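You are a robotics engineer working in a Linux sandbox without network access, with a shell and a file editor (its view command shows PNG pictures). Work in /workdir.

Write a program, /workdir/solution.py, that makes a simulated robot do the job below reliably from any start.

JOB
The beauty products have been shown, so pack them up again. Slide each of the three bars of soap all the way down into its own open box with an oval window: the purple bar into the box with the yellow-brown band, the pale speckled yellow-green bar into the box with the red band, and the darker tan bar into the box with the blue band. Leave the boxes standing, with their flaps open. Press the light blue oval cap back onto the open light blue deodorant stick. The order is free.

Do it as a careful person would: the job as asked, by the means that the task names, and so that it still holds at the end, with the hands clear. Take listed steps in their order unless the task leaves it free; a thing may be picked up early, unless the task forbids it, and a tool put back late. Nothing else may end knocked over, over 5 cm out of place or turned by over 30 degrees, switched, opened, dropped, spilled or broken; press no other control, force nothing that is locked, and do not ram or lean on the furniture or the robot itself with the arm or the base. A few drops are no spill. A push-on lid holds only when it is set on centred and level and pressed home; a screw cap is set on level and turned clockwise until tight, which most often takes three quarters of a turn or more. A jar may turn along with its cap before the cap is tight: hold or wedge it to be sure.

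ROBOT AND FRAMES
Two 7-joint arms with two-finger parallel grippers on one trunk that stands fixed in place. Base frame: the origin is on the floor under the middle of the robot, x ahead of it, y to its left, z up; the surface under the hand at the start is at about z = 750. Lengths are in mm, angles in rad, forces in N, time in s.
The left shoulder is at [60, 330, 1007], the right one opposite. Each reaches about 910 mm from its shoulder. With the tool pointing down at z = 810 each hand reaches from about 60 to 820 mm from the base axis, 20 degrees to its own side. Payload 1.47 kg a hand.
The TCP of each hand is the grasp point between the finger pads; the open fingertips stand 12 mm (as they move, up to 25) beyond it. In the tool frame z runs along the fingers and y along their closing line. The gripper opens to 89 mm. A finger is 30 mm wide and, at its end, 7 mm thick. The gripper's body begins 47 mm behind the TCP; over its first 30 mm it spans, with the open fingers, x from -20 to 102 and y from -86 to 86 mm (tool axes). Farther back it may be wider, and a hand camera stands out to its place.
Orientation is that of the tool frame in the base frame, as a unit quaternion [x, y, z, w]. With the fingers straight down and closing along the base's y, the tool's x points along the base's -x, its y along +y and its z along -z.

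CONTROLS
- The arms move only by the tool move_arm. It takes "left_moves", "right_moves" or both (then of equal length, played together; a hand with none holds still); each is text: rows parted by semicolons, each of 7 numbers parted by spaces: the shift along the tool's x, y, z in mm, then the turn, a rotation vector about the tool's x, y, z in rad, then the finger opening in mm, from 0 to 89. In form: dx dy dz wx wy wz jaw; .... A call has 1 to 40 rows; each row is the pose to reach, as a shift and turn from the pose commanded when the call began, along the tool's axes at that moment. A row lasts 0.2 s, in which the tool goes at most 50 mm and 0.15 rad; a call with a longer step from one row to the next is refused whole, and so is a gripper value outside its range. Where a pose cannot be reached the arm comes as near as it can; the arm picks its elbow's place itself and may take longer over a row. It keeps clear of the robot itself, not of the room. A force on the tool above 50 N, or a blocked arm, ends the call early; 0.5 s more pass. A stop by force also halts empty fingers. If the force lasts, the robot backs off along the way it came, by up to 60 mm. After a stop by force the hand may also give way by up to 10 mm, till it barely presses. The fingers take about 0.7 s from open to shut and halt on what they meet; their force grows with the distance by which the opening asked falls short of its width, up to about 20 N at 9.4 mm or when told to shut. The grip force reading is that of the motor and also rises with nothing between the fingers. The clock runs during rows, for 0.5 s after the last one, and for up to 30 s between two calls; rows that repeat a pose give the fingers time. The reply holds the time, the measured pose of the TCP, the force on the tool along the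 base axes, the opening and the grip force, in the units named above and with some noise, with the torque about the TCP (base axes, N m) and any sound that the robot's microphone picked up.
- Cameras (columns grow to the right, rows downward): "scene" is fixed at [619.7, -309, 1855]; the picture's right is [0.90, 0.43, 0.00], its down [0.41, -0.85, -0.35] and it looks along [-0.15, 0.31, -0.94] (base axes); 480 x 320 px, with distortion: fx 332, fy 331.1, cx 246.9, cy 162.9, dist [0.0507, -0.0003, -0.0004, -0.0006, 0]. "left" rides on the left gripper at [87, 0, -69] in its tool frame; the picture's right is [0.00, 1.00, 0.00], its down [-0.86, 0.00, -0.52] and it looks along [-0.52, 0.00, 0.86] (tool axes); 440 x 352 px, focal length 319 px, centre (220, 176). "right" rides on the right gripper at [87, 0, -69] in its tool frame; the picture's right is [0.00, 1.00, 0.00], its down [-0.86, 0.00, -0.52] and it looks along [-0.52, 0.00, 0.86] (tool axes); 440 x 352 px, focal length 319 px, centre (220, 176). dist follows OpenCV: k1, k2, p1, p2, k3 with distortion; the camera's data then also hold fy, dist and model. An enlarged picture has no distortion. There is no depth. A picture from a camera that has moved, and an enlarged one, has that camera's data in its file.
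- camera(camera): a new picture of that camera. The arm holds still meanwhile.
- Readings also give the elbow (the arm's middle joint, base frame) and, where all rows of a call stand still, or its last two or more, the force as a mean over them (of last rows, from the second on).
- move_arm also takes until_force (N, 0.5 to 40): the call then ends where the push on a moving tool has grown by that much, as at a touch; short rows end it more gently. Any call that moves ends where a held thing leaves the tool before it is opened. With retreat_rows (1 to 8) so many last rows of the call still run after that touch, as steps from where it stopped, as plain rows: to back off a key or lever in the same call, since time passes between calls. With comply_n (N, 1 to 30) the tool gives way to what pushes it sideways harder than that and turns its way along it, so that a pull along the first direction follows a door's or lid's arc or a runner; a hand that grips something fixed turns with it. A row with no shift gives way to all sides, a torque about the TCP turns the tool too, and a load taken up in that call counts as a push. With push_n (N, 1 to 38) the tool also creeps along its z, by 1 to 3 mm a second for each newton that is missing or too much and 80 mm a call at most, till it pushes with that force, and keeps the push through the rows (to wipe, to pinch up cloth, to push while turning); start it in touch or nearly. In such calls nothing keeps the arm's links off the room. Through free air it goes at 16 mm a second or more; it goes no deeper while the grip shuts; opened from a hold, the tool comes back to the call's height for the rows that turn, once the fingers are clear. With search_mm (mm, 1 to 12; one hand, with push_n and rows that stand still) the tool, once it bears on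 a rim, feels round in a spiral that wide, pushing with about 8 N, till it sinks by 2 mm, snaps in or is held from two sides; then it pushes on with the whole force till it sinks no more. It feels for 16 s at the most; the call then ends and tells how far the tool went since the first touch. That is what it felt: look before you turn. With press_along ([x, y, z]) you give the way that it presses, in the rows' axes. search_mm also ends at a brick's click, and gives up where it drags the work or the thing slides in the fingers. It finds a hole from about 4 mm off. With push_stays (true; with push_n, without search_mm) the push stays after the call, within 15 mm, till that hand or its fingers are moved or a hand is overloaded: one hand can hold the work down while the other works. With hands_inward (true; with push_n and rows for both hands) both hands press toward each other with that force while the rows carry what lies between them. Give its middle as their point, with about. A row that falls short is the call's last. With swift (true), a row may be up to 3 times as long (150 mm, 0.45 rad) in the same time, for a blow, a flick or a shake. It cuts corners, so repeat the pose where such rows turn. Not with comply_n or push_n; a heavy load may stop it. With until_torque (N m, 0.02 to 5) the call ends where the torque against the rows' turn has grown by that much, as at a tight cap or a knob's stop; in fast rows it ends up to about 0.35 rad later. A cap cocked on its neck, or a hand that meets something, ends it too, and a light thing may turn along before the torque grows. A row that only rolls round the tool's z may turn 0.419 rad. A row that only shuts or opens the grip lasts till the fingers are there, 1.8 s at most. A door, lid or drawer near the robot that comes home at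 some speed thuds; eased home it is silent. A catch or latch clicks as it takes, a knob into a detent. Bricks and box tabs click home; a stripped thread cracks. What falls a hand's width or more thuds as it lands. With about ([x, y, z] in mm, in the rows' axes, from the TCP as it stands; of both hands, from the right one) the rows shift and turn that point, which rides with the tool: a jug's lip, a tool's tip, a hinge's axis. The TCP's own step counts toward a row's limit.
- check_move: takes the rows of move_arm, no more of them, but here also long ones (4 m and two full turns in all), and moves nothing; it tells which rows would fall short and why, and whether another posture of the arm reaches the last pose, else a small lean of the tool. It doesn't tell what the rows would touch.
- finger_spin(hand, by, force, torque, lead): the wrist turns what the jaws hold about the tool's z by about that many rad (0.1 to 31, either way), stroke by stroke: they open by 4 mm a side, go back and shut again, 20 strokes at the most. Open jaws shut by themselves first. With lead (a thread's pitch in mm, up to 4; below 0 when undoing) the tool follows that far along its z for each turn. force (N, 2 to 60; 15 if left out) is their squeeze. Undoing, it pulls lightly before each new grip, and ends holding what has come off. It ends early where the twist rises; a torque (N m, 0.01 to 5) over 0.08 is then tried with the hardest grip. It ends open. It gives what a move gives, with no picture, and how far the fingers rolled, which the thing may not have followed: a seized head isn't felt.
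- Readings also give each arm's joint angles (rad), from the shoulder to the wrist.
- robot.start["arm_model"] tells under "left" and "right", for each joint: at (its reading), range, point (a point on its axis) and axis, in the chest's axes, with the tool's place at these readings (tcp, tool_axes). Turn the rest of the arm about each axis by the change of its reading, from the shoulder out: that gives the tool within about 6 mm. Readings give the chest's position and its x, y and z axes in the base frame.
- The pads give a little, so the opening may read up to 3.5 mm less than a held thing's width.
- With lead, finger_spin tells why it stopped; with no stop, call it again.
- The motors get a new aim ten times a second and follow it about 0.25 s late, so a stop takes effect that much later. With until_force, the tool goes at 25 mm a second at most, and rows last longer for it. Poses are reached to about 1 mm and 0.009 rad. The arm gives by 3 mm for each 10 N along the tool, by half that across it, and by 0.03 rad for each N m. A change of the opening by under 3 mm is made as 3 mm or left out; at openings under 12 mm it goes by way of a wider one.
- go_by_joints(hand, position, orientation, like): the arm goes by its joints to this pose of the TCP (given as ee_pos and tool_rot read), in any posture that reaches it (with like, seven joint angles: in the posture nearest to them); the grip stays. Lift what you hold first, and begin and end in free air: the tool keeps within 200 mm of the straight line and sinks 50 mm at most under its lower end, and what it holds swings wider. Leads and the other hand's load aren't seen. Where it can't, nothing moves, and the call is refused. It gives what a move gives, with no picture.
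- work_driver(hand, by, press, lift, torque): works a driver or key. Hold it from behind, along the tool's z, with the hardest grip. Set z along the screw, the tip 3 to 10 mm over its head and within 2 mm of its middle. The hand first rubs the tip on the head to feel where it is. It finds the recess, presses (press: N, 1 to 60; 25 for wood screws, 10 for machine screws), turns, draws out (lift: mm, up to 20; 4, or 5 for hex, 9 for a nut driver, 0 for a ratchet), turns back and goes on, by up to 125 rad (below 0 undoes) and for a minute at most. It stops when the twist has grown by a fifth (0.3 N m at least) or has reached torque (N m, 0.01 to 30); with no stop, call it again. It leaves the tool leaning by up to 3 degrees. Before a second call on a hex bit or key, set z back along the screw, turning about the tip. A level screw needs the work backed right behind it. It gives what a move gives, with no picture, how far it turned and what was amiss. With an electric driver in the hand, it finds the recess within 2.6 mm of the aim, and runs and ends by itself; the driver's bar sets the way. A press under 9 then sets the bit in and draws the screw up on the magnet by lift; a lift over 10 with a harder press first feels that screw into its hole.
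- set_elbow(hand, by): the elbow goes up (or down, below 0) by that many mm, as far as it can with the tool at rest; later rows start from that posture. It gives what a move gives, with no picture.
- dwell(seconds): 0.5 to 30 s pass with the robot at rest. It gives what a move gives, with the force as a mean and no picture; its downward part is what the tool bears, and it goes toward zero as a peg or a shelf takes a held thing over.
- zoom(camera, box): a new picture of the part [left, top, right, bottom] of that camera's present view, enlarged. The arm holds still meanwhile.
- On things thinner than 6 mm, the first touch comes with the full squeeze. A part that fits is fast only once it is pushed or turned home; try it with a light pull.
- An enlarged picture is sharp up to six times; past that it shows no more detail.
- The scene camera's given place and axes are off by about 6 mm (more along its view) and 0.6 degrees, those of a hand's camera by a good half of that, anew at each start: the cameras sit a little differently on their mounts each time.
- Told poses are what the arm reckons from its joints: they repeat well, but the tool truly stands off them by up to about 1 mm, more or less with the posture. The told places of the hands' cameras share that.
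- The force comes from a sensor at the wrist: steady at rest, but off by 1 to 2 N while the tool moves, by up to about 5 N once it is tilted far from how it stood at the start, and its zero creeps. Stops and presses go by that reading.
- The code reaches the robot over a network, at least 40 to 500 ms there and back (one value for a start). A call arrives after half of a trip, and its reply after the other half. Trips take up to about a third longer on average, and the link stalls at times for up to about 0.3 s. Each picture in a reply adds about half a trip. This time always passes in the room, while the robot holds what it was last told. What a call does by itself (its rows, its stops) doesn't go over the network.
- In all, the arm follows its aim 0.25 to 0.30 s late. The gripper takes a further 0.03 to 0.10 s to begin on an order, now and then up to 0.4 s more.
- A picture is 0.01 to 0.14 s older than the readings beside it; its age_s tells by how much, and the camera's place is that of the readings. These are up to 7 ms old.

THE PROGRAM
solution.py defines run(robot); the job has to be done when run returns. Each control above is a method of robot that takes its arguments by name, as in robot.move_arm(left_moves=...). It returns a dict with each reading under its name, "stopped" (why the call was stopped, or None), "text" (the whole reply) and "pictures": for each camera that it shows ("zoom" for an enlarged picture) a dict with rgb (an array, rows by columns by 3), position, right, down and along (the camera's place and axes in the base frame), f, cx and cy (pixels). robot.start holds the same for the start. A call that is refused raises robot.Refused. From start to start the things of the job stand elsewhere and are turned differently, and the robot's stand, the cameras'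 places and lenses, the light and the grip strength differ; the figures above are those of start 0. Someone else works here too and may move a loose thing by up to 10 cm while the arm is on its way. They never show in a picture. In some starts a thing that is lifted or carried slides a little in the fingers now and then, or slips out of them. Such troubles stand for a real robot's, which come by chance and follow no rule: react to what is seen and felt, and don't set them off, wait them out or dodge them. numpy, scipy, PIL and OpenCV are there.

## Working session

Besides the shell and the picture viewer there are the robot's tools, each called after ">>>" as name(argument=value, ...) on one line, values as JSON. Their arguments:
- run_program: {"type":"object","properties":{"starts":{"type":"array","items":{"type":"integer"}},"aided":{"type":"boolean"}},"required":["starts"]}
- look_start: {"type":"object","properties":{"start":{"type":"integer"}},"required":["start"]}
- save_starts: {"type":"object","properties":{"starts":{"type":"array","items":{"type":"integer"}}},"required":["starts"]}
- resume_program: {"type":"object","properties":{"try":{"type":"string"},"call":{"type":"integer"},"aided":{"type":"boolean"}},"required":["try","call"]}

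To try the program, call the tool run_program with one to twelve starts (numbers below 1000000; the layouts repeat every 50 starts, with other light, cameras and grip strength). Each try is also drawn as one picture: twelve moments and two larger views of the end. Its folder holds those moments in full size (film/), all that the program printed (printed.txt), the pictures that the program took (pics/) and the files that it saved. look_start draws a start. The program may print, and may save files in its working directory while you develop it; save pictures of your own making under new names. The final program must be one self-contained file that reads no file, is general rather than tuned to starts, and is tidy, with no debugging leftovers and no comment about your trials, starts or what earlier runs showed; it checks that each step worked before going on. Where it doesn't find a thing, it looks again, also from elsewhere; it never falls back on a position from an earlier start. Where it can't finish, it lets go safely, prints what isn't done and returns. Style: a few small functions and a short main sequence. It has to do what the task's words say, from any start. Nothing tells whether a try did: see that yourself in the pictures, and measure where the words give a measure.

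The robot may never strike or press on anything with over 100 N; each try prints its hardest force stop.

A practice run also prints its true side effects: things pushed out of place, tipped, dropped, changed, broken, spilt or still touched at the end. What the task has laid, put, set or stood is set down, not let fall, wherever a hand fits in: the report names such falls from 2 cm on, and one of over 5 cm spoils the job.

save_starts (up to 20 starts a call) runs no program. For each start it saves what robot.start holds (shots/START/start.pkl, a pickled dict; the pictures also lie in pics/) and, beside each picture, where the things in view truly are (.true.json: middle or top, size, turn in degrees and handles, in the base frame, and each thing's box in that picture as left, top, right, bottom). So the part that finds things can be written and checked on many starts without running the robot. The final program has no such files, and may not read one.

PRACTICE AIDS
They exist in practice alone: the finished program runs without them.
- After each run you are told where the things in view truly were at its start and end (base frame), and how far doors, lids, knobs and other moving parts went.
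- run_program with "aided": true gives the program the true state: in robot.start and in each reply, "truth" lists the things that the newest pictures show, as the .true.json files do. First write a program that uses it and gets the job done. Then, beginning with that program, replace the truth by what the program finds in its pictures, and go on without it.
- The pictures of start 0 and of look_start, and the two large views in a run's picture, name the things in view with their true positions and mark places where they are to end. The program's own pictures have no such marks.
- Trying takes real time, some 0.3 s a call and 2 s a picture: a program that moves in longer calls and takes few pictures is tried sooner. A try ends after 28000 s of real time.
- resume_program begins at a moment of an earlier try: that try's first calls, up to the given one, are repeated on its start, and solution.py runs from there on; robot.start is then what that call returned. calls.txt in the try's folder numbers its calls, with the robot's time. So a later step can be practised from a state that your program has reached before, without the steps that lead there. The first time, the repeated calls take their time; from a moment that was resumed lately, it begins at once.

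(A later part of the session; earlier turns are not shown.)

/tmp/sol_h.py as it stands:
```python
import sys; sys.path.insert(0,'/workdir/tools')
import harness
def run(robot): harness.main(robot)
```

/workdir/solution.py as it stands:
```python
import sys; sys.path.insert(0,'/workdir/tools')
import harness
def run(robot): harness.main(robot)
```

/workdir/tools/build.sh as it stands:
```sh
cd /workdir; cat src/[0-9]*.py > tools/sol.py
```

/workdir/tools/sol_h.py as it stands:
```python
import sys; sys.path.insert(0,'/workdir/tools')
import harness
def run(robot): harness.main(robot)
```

```bash
cd /workdir; cat src/50_scene.py src/60_plan.py
```

```text
# ---------------------------------------------------------------- finding the things

SWEEPS = [[(-0.8, 450, 0.45), (-0.45, 700, 0.6), (0.15, 700, 0.6), (0.1, 430, 0.35)],
          [(-0.4, 480, 0.1), (-0.7, 620, 0.6), (-0.15, 620, 0.75), (0.4, 560, 0.45)]]


def best_vantage(arm, thing, tools, liking):
    """Of some tool poses the one that shows the thing best."""
    merits = liking - 0.3 * arm.strain(np.array(tools))
    for i in np.flatnonzero(np.isfinite(merits)):
        view = View(arm, tools[i] @ MOUNT).without(arm.cover(tools[i]) + arm.scene.parts(thing))
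        merits[i] += outline(thing.shape, thing.pose, view, 6.0)[2]
    if not np.isfinite(merits.max()):
        raise Trouble(f"the {thing.name} is out of the {arm.side} hand's reach")
    return tools[merits.argmax()]


def look_at(arm, thing):
    """A close view of the thing, without what hides it."""
    return arm.look(np.vstack(thing.parts)).without(arm.cover() + arm.scene.parts(thing))


def slant_views(arm, thing):
    """Tool poses, above all tall things, from which the camera looks down on the thing at a slant."""
    middle = apply(thing.pose, UP * thing.shape.size[2] / 2)
    for turn, (lean, slant) in product(np.arange(-2, 2.1, 0.4), [(0.05, -0.5), (0.7, 0.45), (1.0, 0.7)]):
        heading = arm.bearing(thing.pose) + turn
        tool = tool_pose((0, 0, TALL + 30), heading, lean)
        eye = (tool @ MOUNT)[:3, 3]
        shift = middle - eye - level(heading) * (eye[2] - middle[2]) * np.tan(slant)
        yield frame(shift * (1, 1, 0)) @ tool


def lookalikes(shape, pose):
    """Poses that are easily mixed up: the flap of a box looks like its opening, one end of the cap like the other."""
    shifts = (0, 31) if shape.kind == "box" else (0,) if shape.righted is CAP else ()
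    return [pose] + [pose @ frame((0, y, 0), UP * np.pi) for y in shifts]


def agreeing_fits(thing, views, options):
    """Add fits from the newest view's candidates to each view's options; gives the best ones that agree on a pose."""
    near = [found.pose for found in candidates(thing.shape, views[-1], 3) if apart(found.pose, thing.pose) < 60]
    starts = [start for pose in [thing.pose, *near] for start in lookalikes(thing.shape, pose)]
    for view, fits in zip(views, options):
        fits += [refit(thing.shape, start, view, FREE) for start in starts]
    agreeing = [fits for fits in product(*options[:len(views)]) if not differ(fits[0].pose, fits[-1].pose, 30, 0.2)]
    return max(agreeing, key=support, default=[Fit(0.0, thing.pose)])


def inspect(arms, thing, overviews):
    """Look closely at a thing from two sides; gives each view with the pose seen in it, or none if it isn't there."""
    choices = [(arm, np.array(list(slant_views(arm, thing)))) for arm in arms]
    arm, tools = max(choices, key=lambda choice: np.isfinite(choice[0].strain(choice[1])).sum())
    views, options, liking = [], ([], []), np.zeros(len(tools))
    for _ in options:
        try:
            arm.travel(best_vantage(arm, thing, tools, liking))
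        except Trouble:
            return []
        views.append(look_at(arm, thing))
        fits = agreeing_fits(thing, views, options)
        DEBUG("inspect", arm, thing, views[-1], fits[-1])
        if support(fits) < 0.5:
            return []
        thing.pose = settled(fits[-1].pose)
        overviews.append(arm.look().without(arm.cover()))
        liking = 0.5 * np.abs(np.sin(0.8 * wrap(heading_of(tools) - heading_of(arm.pose))))
    return [(view, found.pose) for view, found in zip(views, fits)]


def guesses(shapes, views, leaning):
    """Things of these shapes that may stand on the table, or lean on something; the best supported come first."""
    rated, looks = [], [(shape, shape, np.eye(4)) for shape in shapes]
    for shape, axis in product(shapes, [(0.3, 0, 0), (0, 0.3, 0)] if leaning else []):
        looks.append((shape, tilted := toppled(shape, axis), tilted.insides[0]))
    for shape, look, inside in looks:
        fits = sorted((found for view in views for found in candidates(look, view)), key=lambda found: -found.support)
        for found in fits[:20]:
            near = [view for view in views if outline(look, found.pose, view)[2] > 0.7]
            slack = FREE if leaning else LOOSELY_ON_TABLE
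            supports = sorted((fit(look, found.pose, view, slack).support for view in near), reverse=True)
            thing = Thing(f"thing {len(rated)}", shape, upright(found.pose) @ inside)
            rated.append((np.mean((supports + [0.7, 0.0])[:2]), thing))
    return [thing for merit, thing in sorted(rated, key=lambda item: -item[0]) if merit > 0.52]


Match = namedtuple("Match", "misfit support thing arm sightings")


def likeness(thing, looks):
    """How badly a named thing matches these looks: in colour, in outline and in size, which shows as its distance.
    What cannot be that thing gets neither support nor a misfit below zero."""
    views, arm, usual = [view for view, _ in looks], looks[0][0].arm, THINGS[thing.name][1]
    fits = [fit(thing.shape, pose, view, FREE) for view, pose in looks]
    tints = np.array(sum((redness(thing.shape, found.pose, view) for view, found in zip(views, fits)), []) or [usual])
    if thing.shape.kind == "box":
        tints = tints[np.abs(tints) >= np.median(np.abs(tints))]
    rise = min(np.mean([apply(found.pose, thing.shape.parts[-1])[:, 2].min() for found in fits]) - TABLE, 20)
    DEBUG("tint", thing.name, round(np.median(tints), 2), round(rise, 1), round(support(fits), 2))
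    errors = (np.median(tints) - usual) / 0.03, rise / (4 if arm.sightings else 10)
    backing = support(fits) * (rise > -20 and abs(errors[0]) < 7)
    sightings = [(view.told, np.linalg.inv(view.pose) @ found.pose) for view, found in zip(views, fits)]
    return Match(min(np.hypot(1, errors).sum() - backing / 0.05, 0), backing, thing, arm, sightings)


def find(arms, scene, names, views, overviews):
    """Find the named things, which are of one kind, and tell them apart."""
    may_lie = names[0] in JOBS and scene.sweeps > 1
    shapes = {name: rests(THINGS[name][0]) if may_lie else [THINGS[name][0]] for name in names}
    found, tried, sure, enough = [], [], 0, 0.68 if shapes[names[0]][0].kind == "box" else 0.85
    for thing in guesses(shapes[names[0]], views, set(names) & set(JOBS) & scene.unfound):
        repeated = any(shape is thing.shape and apart(pose, thing.pose) < 25 for shape, pose in tried)
        if sure == len(names) or len(tried) == 10 or repeated or scene.taken(thing.pose):
            continue
        tried.append((thing.shape, thing.pose))
        looks, rest = inspect(arms, thing, overviews), shapes[names[0]].index(thing.shape)
        matches = [likeness(Thing(name, shapes[name][rest], thing.pose), looks) for name in names if looks]
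        if best(matches).support > enough and not scene.taken(thing.pose):
            scene.things[thing.name] = thing
            found.append(matches)
            sure += best(matches).support > 0.3 + 0.7 * enough
    scene.things = {name: thing for name, thing in scene.things.items() if name in THINGS}
    misfits = np.reshape([match.misfit for matches in found for match in matches], (-1, len(names)))
    chosen = [found[i][j] for i, j in zip(*linear_sum_assignment(misfits)) if misfits[i, j] < 0]
    for arm in arms:
        arm.sightings += [match.sightings for match in chosen if match.arm is arm]
        arm.calibrate()
    for _, _, thing, arm, sightings in chosen:
        thing.pose = settled(np.mean([told @ arm.camera_error @ seen for told, seen in sightings], axis=0))
        scene.add(thing)
        DEBUG("found", thing)


def survey(arms, scene):
    """Sweep the table with both hand cameras, find all things of the kinds that are missed, and map the rest."""
    views, overviews = [], []
    scene.sweeps += 1
    for arm in arms:
        arm.set_jaw(OPEN)
        for post in SWEEPS[(scene.sweeps - 1) % 2]:
            arm.travel(arm.outpost(*post))
            views.append(arm.look().without(arm.cover()))
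    stowed = set(JOBS) - scene.todo | scene.placed
    for kind in ("box", "stick", "soap", "cap"):
        names = [name for name in THINGS if THINGS[name][0].kind == kind and name not in stowed]
        if scene.missing() & set(names):
            scene.things = {name: thing for name, thing in scene.things.items() if name not in names}
            find(arms, scene, names, views, overviews)
    scene.clutter = clutter([view.without(scene.parts()) for view in views + overviews])
    scene.unfound = scene.missing()


def locate(arm, thing, tool):
    """Measure a thing's pose anew from near that tool pose, and follow it if it has been moved; gives the view."""
    offsets, start = block((-150, -100, -50, 0, 50), (-60, 0, 60), [0]), thing.pose
    for _ in range(3):
        near = frame((thing.pose - start)[:3, 3]) @ tool
        tools = [arm.above(frame(apply(frame(turn=UP * heading_of(near)), shift)) @ near) for shift in offsets]
        liking = -np.linalg.norm(np.array(tools)[:, :3, 3] - arm.above(near)[:3, 3], axis=1) / 700
        arm.travel(best_vantage(arm, thing, tools, liking))
        if arm.load:
            check_load(arm)
        view = look_at(arm, thing)
        found = refit(thing.shape, thing.pose, view, LOOSELY_ON_TABLE)
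        DEBUG("locate", arm, thing, view, found)
        if found.support > (0.65 if differ(thing.pose, found.pose, 5, 0.06) else 0.5):
            thing.pose = settled(fit(thing.shape, settled(found.pose), view, ON_TABLE, NARROW).pose)
            DEBUG("located", thing)
            if apart(start, thing.pose) > 20:
                arm.scene.add(thing)
            return view
        found = best(candidates(thing.shape, arm.look().without(arm.cover() + arm.scene.parts(thing))))
        if found.support < 0.7:
            break
        thing.pose = upright(found.pose)
    del arm.scene.things[thing.name]
    raise Trouble(f"the {thing.name} is not where it was")


def still_there(arm, thing):
    """Check from where the hand is that a thing has not been moved, as far as it can be seen."""
    view = look_at(arm, thing)
    if outline(thing.shape, thing.pose, view)[2] < 0.1:
        return True
    found = fit(thing.shape, thing.pose, view, NEARLY_FIXED, NARROW)
    DEBUG("check", arm, thing, view, found)
    return found.support > 0.45


def see_load(arm, start):
    """Fit the load, from that pose on, with the freedom that it has between the fingers."""
    shape, closing = arm.load.shape, np.abs(arm.load.pose[1, :3])
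    view = arm.look(apply(arm.pose, np.vstack(arm.load.parts)))
    start = arm.pose @ start
    pads = start @ frame(apply(np.linalg.inv(arm.load.pose), UP * 12))
    slack = np.r_[5, 5, 5, 0.003 + 0.05 * (closing + UP * (shape.kind == "cap"))]
    held = fit(shape, start, view, slack, NARROW, pads)
    if held.support < 0.8:
        across = np.cross(closing, UP)
        slips = [frame(across * x - UP * z, closing * turn)
                 for x, z, turn in product((-10, 0, 10), (0, 8), np.arange(-2, 3) / 4)]
        fits = [fit(shape, pads @ slip @ np.linalg.inv(pads) @ start, view, slack, WIDE, pads) for slip in slips]
        held = max([held] + fits, key=lambda found: found.support - 0.3 * abs(offset(start, found.pose)[3:]).max())
    DEBUG("held", arm, view, held, start)
    return Fit(held.support, np.linalg.inv(arm.pose) @ held.pose)


def learn_load(arm):
    """Look at a load that still stands on the table, to learn how far off the pictures put it."""
    held, arm.bias = see_load(arm, arm.load.pose), np.eye(4)
    if held.support > 0.7 and not differ(arm.load.pose, held.pose, 6, 0.08):
        seen = np.linalg.inv(MOUNT @ arm.camera_error) @ held.pose
        arm.centred.append(apply(seen, UP * arm.load.shape.size[2] * 0.7))
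        arm.calibrate()
        arm.bias = np.linalg.inv(arm.load.pose) @ MOUNT @ arm.camera_error @ seen


def check_load(arm):
    """See whether the load has slid in the fingers."""
    held = see_load(arm, arm.load.pose @ arm.bias)
    if held.support > 0.6 and differ(arm.load.pose @ arm.bias, held.pose, 1.2, 0.03):
        arm.load.pose = held.pose @ np.linalg.inv(arm.bias)
        DEBUG("slid", arm)


# ---------------------------------------------------------------- choosing hand and grip

@dataclass(eq=False)
class Grip:
    shape: Shape
    tool: np.ndarray   # in the thing's frame
    width: float
    cost: float = 0.0
    play: float = 22.0   # how much wider than the thing the fingers open

    @property
    def opening(self):
        return min(self.width + self.play, OPEN)


Step = namedtuple("Step", "cost arm grip pose way")   # taking or leaving a thing at a pose; way gives the tool's path
Plan = namedtuple("Plan", "cost item take leave target")   # without a target the item is left on the table
LEANS = np.radians([0, 15, 30, 45, 55, 62])
RELAY = 2.0   # the cost of setting a thing down on the way, to take it anew


def tip_at(point, heading, lean, jaw):
    """The tool pose that has the lowest corner of the fingers at that point."""
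    return tool_pose(point, heading, lean) @ frame((15 * np.clip(lean / 0.2, -1, 1), 0, -fingertip(jaw)))


@cache
def grips(shape):
    """Ways to take a thing by its top. A toppled one is taken so that the fingers stay clear of its foot to be."""
    found, length, height = [], shape.size[0], shape.size[2]
    for quarter, lean in product(range(4), np.radians([-45, -32, 0, 45, 55]) if shape.righted else LEANS):
        heading, ends = quarter * np.pi / 2, quarter % 2
        width = shape.size[1 - ends]
        if shape.righted:
            spots = [(-12 * np.sign(lean), min(24, height - 5), 0, 22)]
        else:
            middle, snug, edge = (0, min(24, height - 11), 0, 22), (0, 14, 1, 11), (15 - length / 2, 18, 1, 22)
            spots = [middle, snug] + [edge] * (1 - ends)
        for shift, depth, cost, play in spots:
            tool = tip_at(UP * (height - depth) + level(heading) * shift, heading, lean, width)
            found.append(Grip(shape, tool, width, cost + 0.7 * lean ** 2 + 0.6 * ends, play))
    return found


def way_in(grip, pose, back):
    """The tool poses that lead down to a grip on the table; under an overhang they come in from so far back."""
    tool = pose @ grip.tool
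    outside = frame(level(heading_of(tool)) * back + UP * 3) @ tool
    return [raised(outside, 40), outside, tool]


def way_home(grip, pose, corner, depth):
    """The tool poses that bring an item home: it dips a corner or an end, moves that to the wall, and levels out."""
    shape = grip.shape
    mouth = raised(pose, MOUTH[shape.kind] - SEAT[shape.kind])
    to_wall, dip = (corner, (0.14, 0.3, 0)) if shape.kind == "soap" else (-corner, 0.22)
    tilt, tip = np.cross(UP, corner * dip), corner * shape.size / 2
    poses = [turned(mouth @ frame(to_wall * shift + UP * rise), tilt * tipped, tip) @ grip.tool
             for shift, rise, tipped in [(-4.5, 7, 1), (-4.5, -5, 1), (2.3, -5.3, 1), (2.5, -6.3, 0), (0, -12, 0)]]
    if shape.kind == "cap":
        return poses + [raised(pose, 4) @ grip.tool]
    lowest = apply(poses[-1], np.vstack(fingers(grip.width)))[:, 2].min()
    return poses + [raised(poses[-1], max(mouth[2, 3] + 4 - lowest, 12 - depth))]


def effort(arm, points, way, obstacles):
    """The cost of taking these points of the tool down along these poses: strain, and nearness to anything."""
    if arm.strain(np.array(way)).max() == np.inf:
        return np.inf
    cost = arm.strain(np.array([arm.above(way[0], points), *way])).max()
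    poses = [raised(way[0], 60), raised(way[0], 30), *way[:2], *way[2:][-2:]]
    swept = np.vstack([apply(pose, points) for pose in poses])
    roof = arm.scene.roof(swept)
    gaps = obstacles.query(swept[swept[:, 2] < CLEAR + 5], distance_upper_bound=15)[0]
    cost += (15 - gaps.min(initial=15)) ** 2 / 25 + np.sqrt((gaps < 5).sum())
    cost += ((roof - swept[:, 2]) * (roof > CLEAR)).max() / 40
    return cost if swept[:, 2].min() > TABLE - 1 else np.inf


def cheapest(steps):
    return min(steps, key=lambda step: step.cost)


def rate(arm, grip, pose, way, obstacles):
    points = np.vstack([hand(grip.opening), apply(np.linalg.inv(grip.tool), grip.shape.points)])
    cost = effort(arm, points, way(grip, pose), obstacles) + grip.cost / 2 + arm.scene.mishaps[arm, grip] / 2
    return Step(cost, arm, grip, pose, way)


def choose(arm, grip, obstacles, poses, ways, spare_ways):
    """The cheapest step for these poses and ways; where it is awkward, the spare ways are tried too."""
    step = cheapest(rate(arm, grip, pose, way, obstacles) for pose, way in product(poses, ways))
    if not 1 < step.cost < np.inf:
        return step
    spare = cheapest(rate(arm, grip, pose, way, obstacles) for pose, way in product(poses, spare_ways))
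    return cheapest([step, spare._replace(cost=spare.cost + 0.35)])


def on_table(arm, grip, pose, obstacles):
    """The best way to take or leave a thing that stands at that pose."""
    straight, *sideways = (partial(way_in, back=back) for back in (0, -35, 35))
    return choose(arm, grip, obstacles, [pose], [straight], sideways)


def at_target(arm, grip, target, obstacles):
    """The best way round, corner to dip and depth to go to, for bringing an item home."""
    seats = [target.pose @ frame(UP * SEAT[grip.shape.kind], UP * turn) for turn in (0, np.pi)]
    corners = block((-1, 1), (-1, 1) if grip.shape.kind == "soap" else [0], [0])
    deep, shallow = ([partial(way_home, corner=corner, depth=depth) for corner in corners] for depth in (40, 20))
    return choose(arm, grip, obstacles, seats, deep, shallow)


def free_spots(scene, obstacles, count=8):
    """Poses at open places on the cloth among the things, for setting one down."""
    spots = GRID[::12, ::12].reshape(-1, 3)
    spots = spots[scene.amid(spots)]
    room = np.minimum(obstacles.query(spots + UP * 10)[0], obstacles.query(spots + UP * 60)[0])
    merit = np.minimum(room, 90) - 0.1 * np.hypot(spots[:, 0] - 450, spots[:, 1]) - 100 * (room < 55)
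    return [frame(spots[i], UP * yaw) for i, yaw in product(np.argsort(-merit)[:count], np.arange(8) * np.pi / 4)]


def stood_up(arm, grip, spots, obstacles):
    """The best way to leave a toppled thing a quarter turn nearer to standing."""
    afters = [Grip(grip.shape.righted, np.linalg.inv(inside) @ grip.tool, grip.width) for inside in grip.shape.insides]
    after = min(afters, key=lambda after: after.tool[2, 2])
    return cheapest(on_table(arm, after, spot, obstacles) for spot in spots[:1 if after.tool[2, 2] > -0.4 else None])


def plan_job(arms, scene, item, target):
    """The next carry for an item: home, or onto its foot, or first to a place where it can be taken anew."""
    around, beside, lying = scene.obstacles(item), scene.obstacles(item, target), item.shape.righted
    holds, spots = list(product(arms, grips(item.shape))), free_spots(scene, around)
    takes = [on_table(arm, grip, item.pose, around) for arm, grip in holds]
    gives = [stood_up(*hold, spots, around) if lying else at_target(*hold, target, beside) for hold in holds]
    home = None if lying else target
    plans = [Plan(take.cost + give.cost, item, take, give, home) for take, give in zip(takes, gives)]
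    take, (give, (arm, grip)) = cheapest(takes), min(zip(gives, holds), key=lambda pair: pair[0].cost)
    if take.cost + RELAY + give.cost < cheapest(plans).cost:
        for spot in spots:
            leave = cheapest(on_table(take.arm, take.grip, spot @ frame(turn=UP * turn), around)
                             for turn in ((0,) if lying else (0, np.pi)))
            again = on_table(arm, grip, spot, around)
            plans.append(Plan(take.cost + leave.cost + RELAY / 2 + again.cost + give.cost, item, take, leave, None))
    return cheapest(plans)


def plan_push(arms, scene, shape, target):
    """The arm and the tool pose for touching, with shut fingers, the top of an item that is home."""
    obstacles, top, steps = scene.obstacles(target), UP * (SEAT[shape.kind] + shape.size[2]), []
    for arm, quarter, skew, lean in product(arms, range(4), (0, -0.35, 0.35), LEANS):
        heading, narrow = quarter * np.pi / 2, quarter % 2 and shape.kind == "soap"
        shift = 20 * (lean - 0.78) if narrow else -15 * (lean > 0.7 and shape.kind == "soap")
        if lean > 0.7 or not (narrow or skew):
            touch = tip_at(top + level(heading) * shift, heading + skew, lean, 0)
            tool = target.pose @ touch
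            cost = effort(arm, hand(0), [raised(tool, 20), tool], obstacles) + apart(arm.pose, tool) / 500
            cost += lean ** 2 + narrow + 2 * abs(skew) + scene.mishaps[arm, target.name]
            steps.append(Step(cost, arm, None, touch, None))
    return cheapest(steps)
```

```bash
cd /workdir; cat src/70_act.py; cat tools/final.py; cat tools/harness.py
```

```text
# ---------------------------------------------------------------- handling

TOUCH, PRESS = 4.0, 18.0   # N
CARRIES, PUSHES, SEARCHES, ROUNDS = 12, 5, 3, 45   # at most: for each item, and in all


def pick(item, step):
    arm, grip = step.arm, step.grip
    if not arm.sightings and (looks := inspect([arm], item, [])):
        arm.sightings.append(likeness(item, looks).sightings)
        arm.calibrate()
    arm.set_jaw(grip.opening)
    view = locate(arm, item, item.pose @ grip.tool)
    if item.shape in (CAP, UPTURNED) and hollow(item.pose, view) == (item.shape is CAP):
        item.shape = UPTURNED if item.shape is CAP else CAP
        raise Trouble("the cap stands the other way up")
    if differ(step.pose, item.pose, 12, 0.15):
        raise Trouble(f"the {item.name} has been moved")
    high, outside, tool = step.way(grip, item.pose)
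    arm.travel(high)
    if not still_there(arm, item):
        raise Trouble(f"the {item.name} has been moved")
    if not arm.creep(outside, tool, stride=4, until_force=TOUCH + 1):
        arm.move(raised(arm.aim, 3), *([outside] if arm.pose[2, 3] < outside[2, 3] + 3 else []), high, stride=10)
        raise Trouble(f"the fingers met something on their way to the {item.name}")
    arm.set_jaw(0)
    if abs(arm.read("gripper_width") + 1 - grip.width) > 4:
        arm.set_jaw(grip.opening)
        arm.move(outside, high, stride=10)
        raise Trouble(f"the fingers missed the {item.name}")
    error = offset(tool, arm.pose) * (1, 0, 1, 0, 1, 0)
    arm.load = Thing(item.name, item.shape, np.linalg.inv(grip.tool @ frame(error[:3], error[3:])))
    arm.jaw = grip.width
    del arm.scene.things[item.name]
    learn_load(arm)
    arm.move(outside, high, stride=12)


def present_grip(arm):
    return Grip(arm.load.shape, np.linalg.inv(arm.load.pose), arm.jaw)


def set_down(step):
    """Lower the load at the step's pose until the table bears it."""
    arm, shape = step.arm, step.grip.shape
    arm.travel(step.way(present_grip(arm), step.pose)[0])
    check_load(arm)
    high, outside, tool = step.way(present_grip(arm), step.pose)
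    if not arm.creep(high, raised(outside, 3), raised(tool, 6), stride=4, until_force=TOUCH + 1):
        arm.move(high, stride=10)
        arm.scene.clutter = np.vstack([arm.scene.clutter, apply(step.pose, shape.points)])
        raise Trouble(f"there is no room for the {arm.load.name}")
    arm.move(raised(arm.aim, -16), stride=1, until_force=TOUCH)
    arm.scene.add(Thing(arm.load.name, shape, step.pose))
    arm.set_jaw(step.grip.opening)
    arm.move(raised(outside, 3), high, stride=10)


def put_away(arm):
    """Set the load, if there is one, down at the best free place for which a leant hand need not swing round far."""
    def cost(step):
        return step.cost + 2 * np.linalg.norm((step.pose @ step.grip.tool - arm.pose)[:3, 2])

    if arm.load:
        obstacles = arm.scene.obstacles()
        spots = free_spots(arm.scene, obstacles)
        set_down(min((on_table(arm, present_grip(arm), spot, obstacles) for spot in spots), key=cost))


def bring_home(step, target):
    """Lower the load into the box or over the stick, as far as the fingers may go, and let go of it."""
    arm, item, scene, limit = step.arm, step.arm.load, step.arm.scene, 2 * step.cost + 6
    for nudge in (0, 0, 1.8, -1.8):
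        locate(arm, target, step.way(present_grip(arm), step.pose)[-1])
        step = at_target(arm, present_grip(arm), target, scene.obstacles(target))
        if step.cost > limit:
            break
        arm.travel(step.way(present_grip(arm), step.pose)[0])
        check_load(arm)
        if not still_there(arm, target):
            continue
        way = step.way(present_grip(arm), step.pose @ frame((0, nudge, 0)))
        scene.placed.add(item.name)
        arm.creep(*way, stride=1.4, until_force=TOUCH)
        DEBUG("inside", arm.pose[2, 3] - way[-1][2, 3], arm.reply)
        if (arm.pose @ item.pose)[2, 3] < TABLE + MOUTH[item.shape.kind] - 14:
            if item.shape.kind == "cap":
                arm.move(raised(arm.aim, -18), stride=1, until_force=PRESS)
                DEBUG("press", arm.reply)
                target.shape = CAPPED
            arm.set_jaw(min(arm.jaw + 8, OPEN))
            arm.move(raised(arm.aim, 30), stride=10)
            return
        print(f"the {item.name} caught on the {target.name}")
        arm.move(raised(arm.aim, 20), stride=5)
        scene.placed.remove(item.name)
        if apply(present_grip(arm).tool, np.vstack(fingers(arm.jaw)))[:, 2].min() > item.shape.size[2] - 11:
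            break
    raise Trouble(f"the {item.name} would not go to the {target.name} in this grip")


def feel_top(step, target, force):
    """Push down with shut fingers at the step's pose; tells how far above it they were stopped."""
    arm = step.arm
    locate(arm, target, target.pose @ step.pose)
    tool = target.pose @ step.pose
    arm.travel(arm.above(tool))
    arm.set_jaw(0)
    arm.creep(raised(tool, 15), stride=4, until_force=TOUCH)
    arm.creep(raised(tool, -12), stride=1.2, until_force=force)
    rise = arm.pose[2, 3] - tool[2, 3]
    DEBUG("press", rise, arm.reply)
    arm.move(arm.above(arm.aim), stride=15)
    arm.set_jaw(OPEN)
    return rise


def push_home(arms, scene, name):
    """Push on a placed item, and feel whether its top is where it has to be."""
    target = scene.things[JOBS[name]]
    step = plan_push(arms, scene, THINGS[name][0], target)
    scene.mishaps.update([target.name, (step.arm, target.name)])
    rise = feel_top(step, target, PRESS if name == "cap" else TOUCH) if step.cost < 9 else 0.0
    if rise > 3:
        raise Trouble(f"the {name} stands {rise:.0f} mm too high")
    scene.placed.remove(name)
    if rise < -6:
        raise Trouble(f"the {name} is not at the {target.name}")
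    scene.todo.remove(name)


def carry_out(plan):
    arm = plan.take.arm
    arm.scene.mishaps.update([(arm, plan.take.grip), plan.item.name])
    pick(plan.item, plan.take)
    if plan.target:
        bring_home(plan.leave, plan.target)
    else:
        inside = plan.take.grip.tool @ np.linalg.inv(plan.leave.grip.tool)
        arm.load = Thing(plan.item.name, plan.leave.grip.shape, arm.load.pose @ inside)
        arm.bias = np.linalg.inv(inside) @ arm.bias @ inside
        set_down(plan.leave)
    arm.scene.mishaps.subtract([(arm, plan.take.grip)])


def advance(arms, scene):
    """Take the next step of the job; tells whether there was one to take."""
    for arm in arms:
        put_away(arm)
    pending = [name for name in JOBS if name in scene.todo and JOBS[name] in scene.things]
    for name in pending:
        if name in scene.placed and scene.mishaps[JOBS[name]] < PUSHES:
            push_home(arms, scene, name)
            return True
    ready = [name for name in pending if name in scene.things and scene.mishaps[name] < CARRIES]
    if scene.missing() <= scene.unfound:
        plans = [plan_job(arms, scene, scene.things[name], scene.things[JOBS[name]]) for name in ready]
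        if plans and cheapest(plans).cost < np.inf:
            DEBUG("plan", cheapest(plans), scene)
            carry_out(cheapest(plans))
            return True
        scene.mishaps["search"] += 1
        if not scene.missing() or scene.mishaps["search"] > SEARCHES:
            return False
    survey(arms, scene)
    return True


def withdraw(arms):
    """Park both hands empty; a load that cannot be put away is lowered where it is, till something bears it."""
    for arm in arms:
        with suppress(Trouble):
            put_away(arm)
        if arm.load:
            arm.move(raised(arm.aim, TABLE - arm.aim[2, 3]), stride=4, until_force=TOUCH)
            arm.set_jaw(OPEN)
        arm.park()


def persist(robot, step, limit):
    """Repeat a step as long as it has more to do or runs into trouble."""
    for _ in range(limit):
        try:
            if not step():
                return
        except (Trouble, robot.Refused) as trouble:
            print(trouble)


def run(robot):
    scene = Scene()
    arms = left, right = Arm(robot, "left", scene), Arm(robot, "right", scene)
    left.other, right.other = right, left
    persist(robot, partial(advance, arms, scene), ROUNDS)
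    persist(robot, partial(withdraw, arms), 4)
    for name in sorted(scene.todo):
        print(f"not done: the {name} is not home at the {JOBS[name]}")
"""Concatenate src/*.py without the development hooks into solution.py (or the given path)."""
import glob,re,sys,ast
s=''.join(open(p).read() for p in sorted(glob.glob('/workdir/src/[0-9]*.py')))
s=s.replace('def DEBUG(*args):\n    pass\n\n\n','')
s=re.sub(r'(?m)^ *DEBUG\(.*\)\n','',s).replace('.Refused as e:','.Refused:')
assert 'DEBUG' not in s
ast.parse(s)
open(sys.argv[1] if len(sys.argv)>1 else '/workdir/solution.py','w').write(s.rstrip()+'\n')
L=s.split('\n'); print(len(L),'lines; longest',max(map(len,L)),'; over 130:',sum(len(l)>130 for l in L))
"""Dev harness: runs tools/sol.py with a spy and a DEBUG hook that writes dbg.txt and pictures."""
import sys,time,traceback,re; sys.path.insert(0,'/workdir/tools')
import pickle,numpy as np,cv2
import sol
from sol import *
from spy import Spy
from data import draw
from mont import mont
np.set_printoptions(precision=2,suppress=True,linewidth=160)
TN={'purple soap':'lavender soap','speckled soap':'mint soap','tan soap':'oatmeal soap','cap':'deodorant cap','yellow-brown box':'lavender soap box','red box':'mint soap box','blue box':'oatmeal soap box','stick':'deodorant stick'}
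def xyz(p): return '(%.1f %.1f %.1f | %.1f tilt %.1f)'%(*p[:3,3],np.degrees(yaw_of(p)),np.degrees(np.arccos(min(1,p[2,2]))))
def describe(p):
    g=p.take.grip; t=g.tool
    return f"{p.item.name[:3]}:{p.take.arm.side[0]}{'_' if g.shape.righted else ''}{'E' if g.width>40 else 'T'}{np.degrees(np.arcsin(t[2,0])):.0f}{'b' if p.take.way.keywords['back'] else ''}{'s' if g.play<20 else ''}{'' if p.target else '>%d,%d'%tuple(p.leave.pose[:2,3])}({p.take.cost:.1f}+{p.leave.cost:.1f})"
def main(robot,entry=None):
    spy=Spy(robot); f=open('dbg.txt','w'); ims=[]; t0=time.process_time()
    def vs(shape,pose):
        c=apply(pose,UP*shape.size[2]/2); best=None
        for n,t in spy.truth.items():
            if n in TN.values():
                d=np.linalg.norm(c-t['centre'])
                if best is None or d<best[0]: best=(d,n,c-t['centre'],(np.degrees(yaw_of(pose))-t['yaw']+90)%180-90,t['tilt'])
        return '' if best is None else ' vs %s %s dyaw %.1f tilt %d'%(best[1],np.round(best[2],1),best[3],best[4])
    def pic(label,view,items):
        im=draw(view,items); ims.append(im); cv2.putText(im,'%d %s'%(spy.n,label),(5,18),0,0.55,(0,255,255),2); cv2.imwrite('d%03d_%s.jpg'%(spy.n,label.split()[0]),im)
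    def D(what,*a):
        def p(*x): print(spy.n,'t%.0f cpu%.0f'%(next(r['clock'] for _,_,r in spy.log[::-1] if 'clock' in r),time.process_time()-t0),what,*x,file=f,flush=True)
        if what=='calibrate': p(*a)
        elif what=='found': p(a[0].name,vs(a[0].shape,a[0].pose))
        elif what=='held':
            arm,view,held,start=a; p('%.2f'%held.support,offset(start,held.pose)*(1,1,1,57,57,57),'belief',vs(arm.load.shape,arm.pose@arm.load.pose)); pic('held',view,[(arm.load.shape,held.pose)])
        elif what in('locate','check','inspect'):
            arm,thing,view,found=a; p(arm.side[0],thing.name,'%.2f'%found.support,'seen %.2f'%outline(thing.shape,found.pose,view)[2],offset(thing.pose,found.pose)*(1,1,1,57,57,57),vs(thing.shape,found.pose)); pic(what,view,[(thing.shape,found.pose)])
        elif what=='slid': p(vs(a[0].load.shape,a[0].pose@a[0].load.pose))
        elif what=='located': p(vs(a[0].shape,a[0].pose))
        elif what=='error': p(a[0]*(1,1,1,57,57,57))
        elif what in('inside','press'):
            r=a[-1]; p(np.array(a[:-1]),str(r['stopped'])[:22],r.get('heard',''),r['left_contact_force'],r['right_contact_force'])
        elif what=='plan':
            p(describe(a[0])); pickle.dump((a[1].clutter,{n:t.pose for n,t in a[1].things.items()},{n:t.shape.size for n,t in a[1].things.items()}),open('scene%03d.pkl'%spy.n,'wb'))
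        elif what=='pic': pic(a[0],a[1],a[2]); p(a[0])
        else: p(*a)
    import os; S=int(re.findall(r'start(\d+)',os.getcwd())[-1]); rng=np.random.default_rng(S); drops=Counter(); hop=Arm.hop
    def dropping(arm,goal,like=None):
        hop(arm,goal,like)
        if arm.load and drops[arm.load.name]<1+(arm.load.name=='cap') and rng.random()<0.5:
            drops[arm.load.name]+=1; D('DROP',arm.load.name,arm.pose[:3,3])
            spy.move_arm(**{arm.side+'_moves':'0 0 0 0 0 0 %d'%min(89,arm.jaw+6)}); arm.follow(spy.move_arm(**{arm.side+'_moves':'0 0 0 0 0 0 0'}),arm.aim)
    if 1000<=S<2000 and spy.truth and robot.start['clock']<1: Arm.hop=dropping
    locate=sol.locate; seen=Counter()
    def displaced(arm,thing,tool):
        seen[thing.name]+=1
        if seen[thing.name]==1 and rng.random()<0.7:
            old=thing.pose; d=level(rng.uniform(0,7))*rng.uniform(25,100); thing.pose=frame(d)@old@frame(turn=UP*rng.uniform(-.5,.5)); tool=thing.pose@np.linalg.inv(old)@tool; D('MOVED',thing.name,d)
        return locate(arm,thing,tool)
    if 4000<=S<5000: sol.locate=displaced
    if 7000<=S<8000:
        plain=sol.grips; sol.grips=lambda shape:[g for g in plain(shape) if g.play<20 or shape.righted]
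    sol.DEBUG=D; sol.print=lambda *a:(print(spy.n,*a),D('SAY',*a))
    try: (entry or sol.run)(spy)
    except Exception: print(traceback.format_exc()[-900:])
    finally:
        if spy.truth:
            spy.camera(camera='scene'); out=[]
            for a,b in JOBS.items():
                a,b=spy.truth.get(TN[a]),spy.truth.get(TN[b])
                out.append('?' if not(a and b) else 'ok' if np.hypot(*np.subtract(a['centre'],b['centre'])[:2])<4 and a['centre'][2] in(779,780,781,846,847) and b['tilt']<3 else 'BAD%s'%a['centre'])
            print(*out,end=' ')
        spy.save(); print('cpu %.0f'%(time.process_time()-t0))
```

```bash
cd /workdir; sh tools/build.sh; cp tools/sol_h.py solution.py; cp -r src /tmp/src_v4
```

```text
(no output)
```

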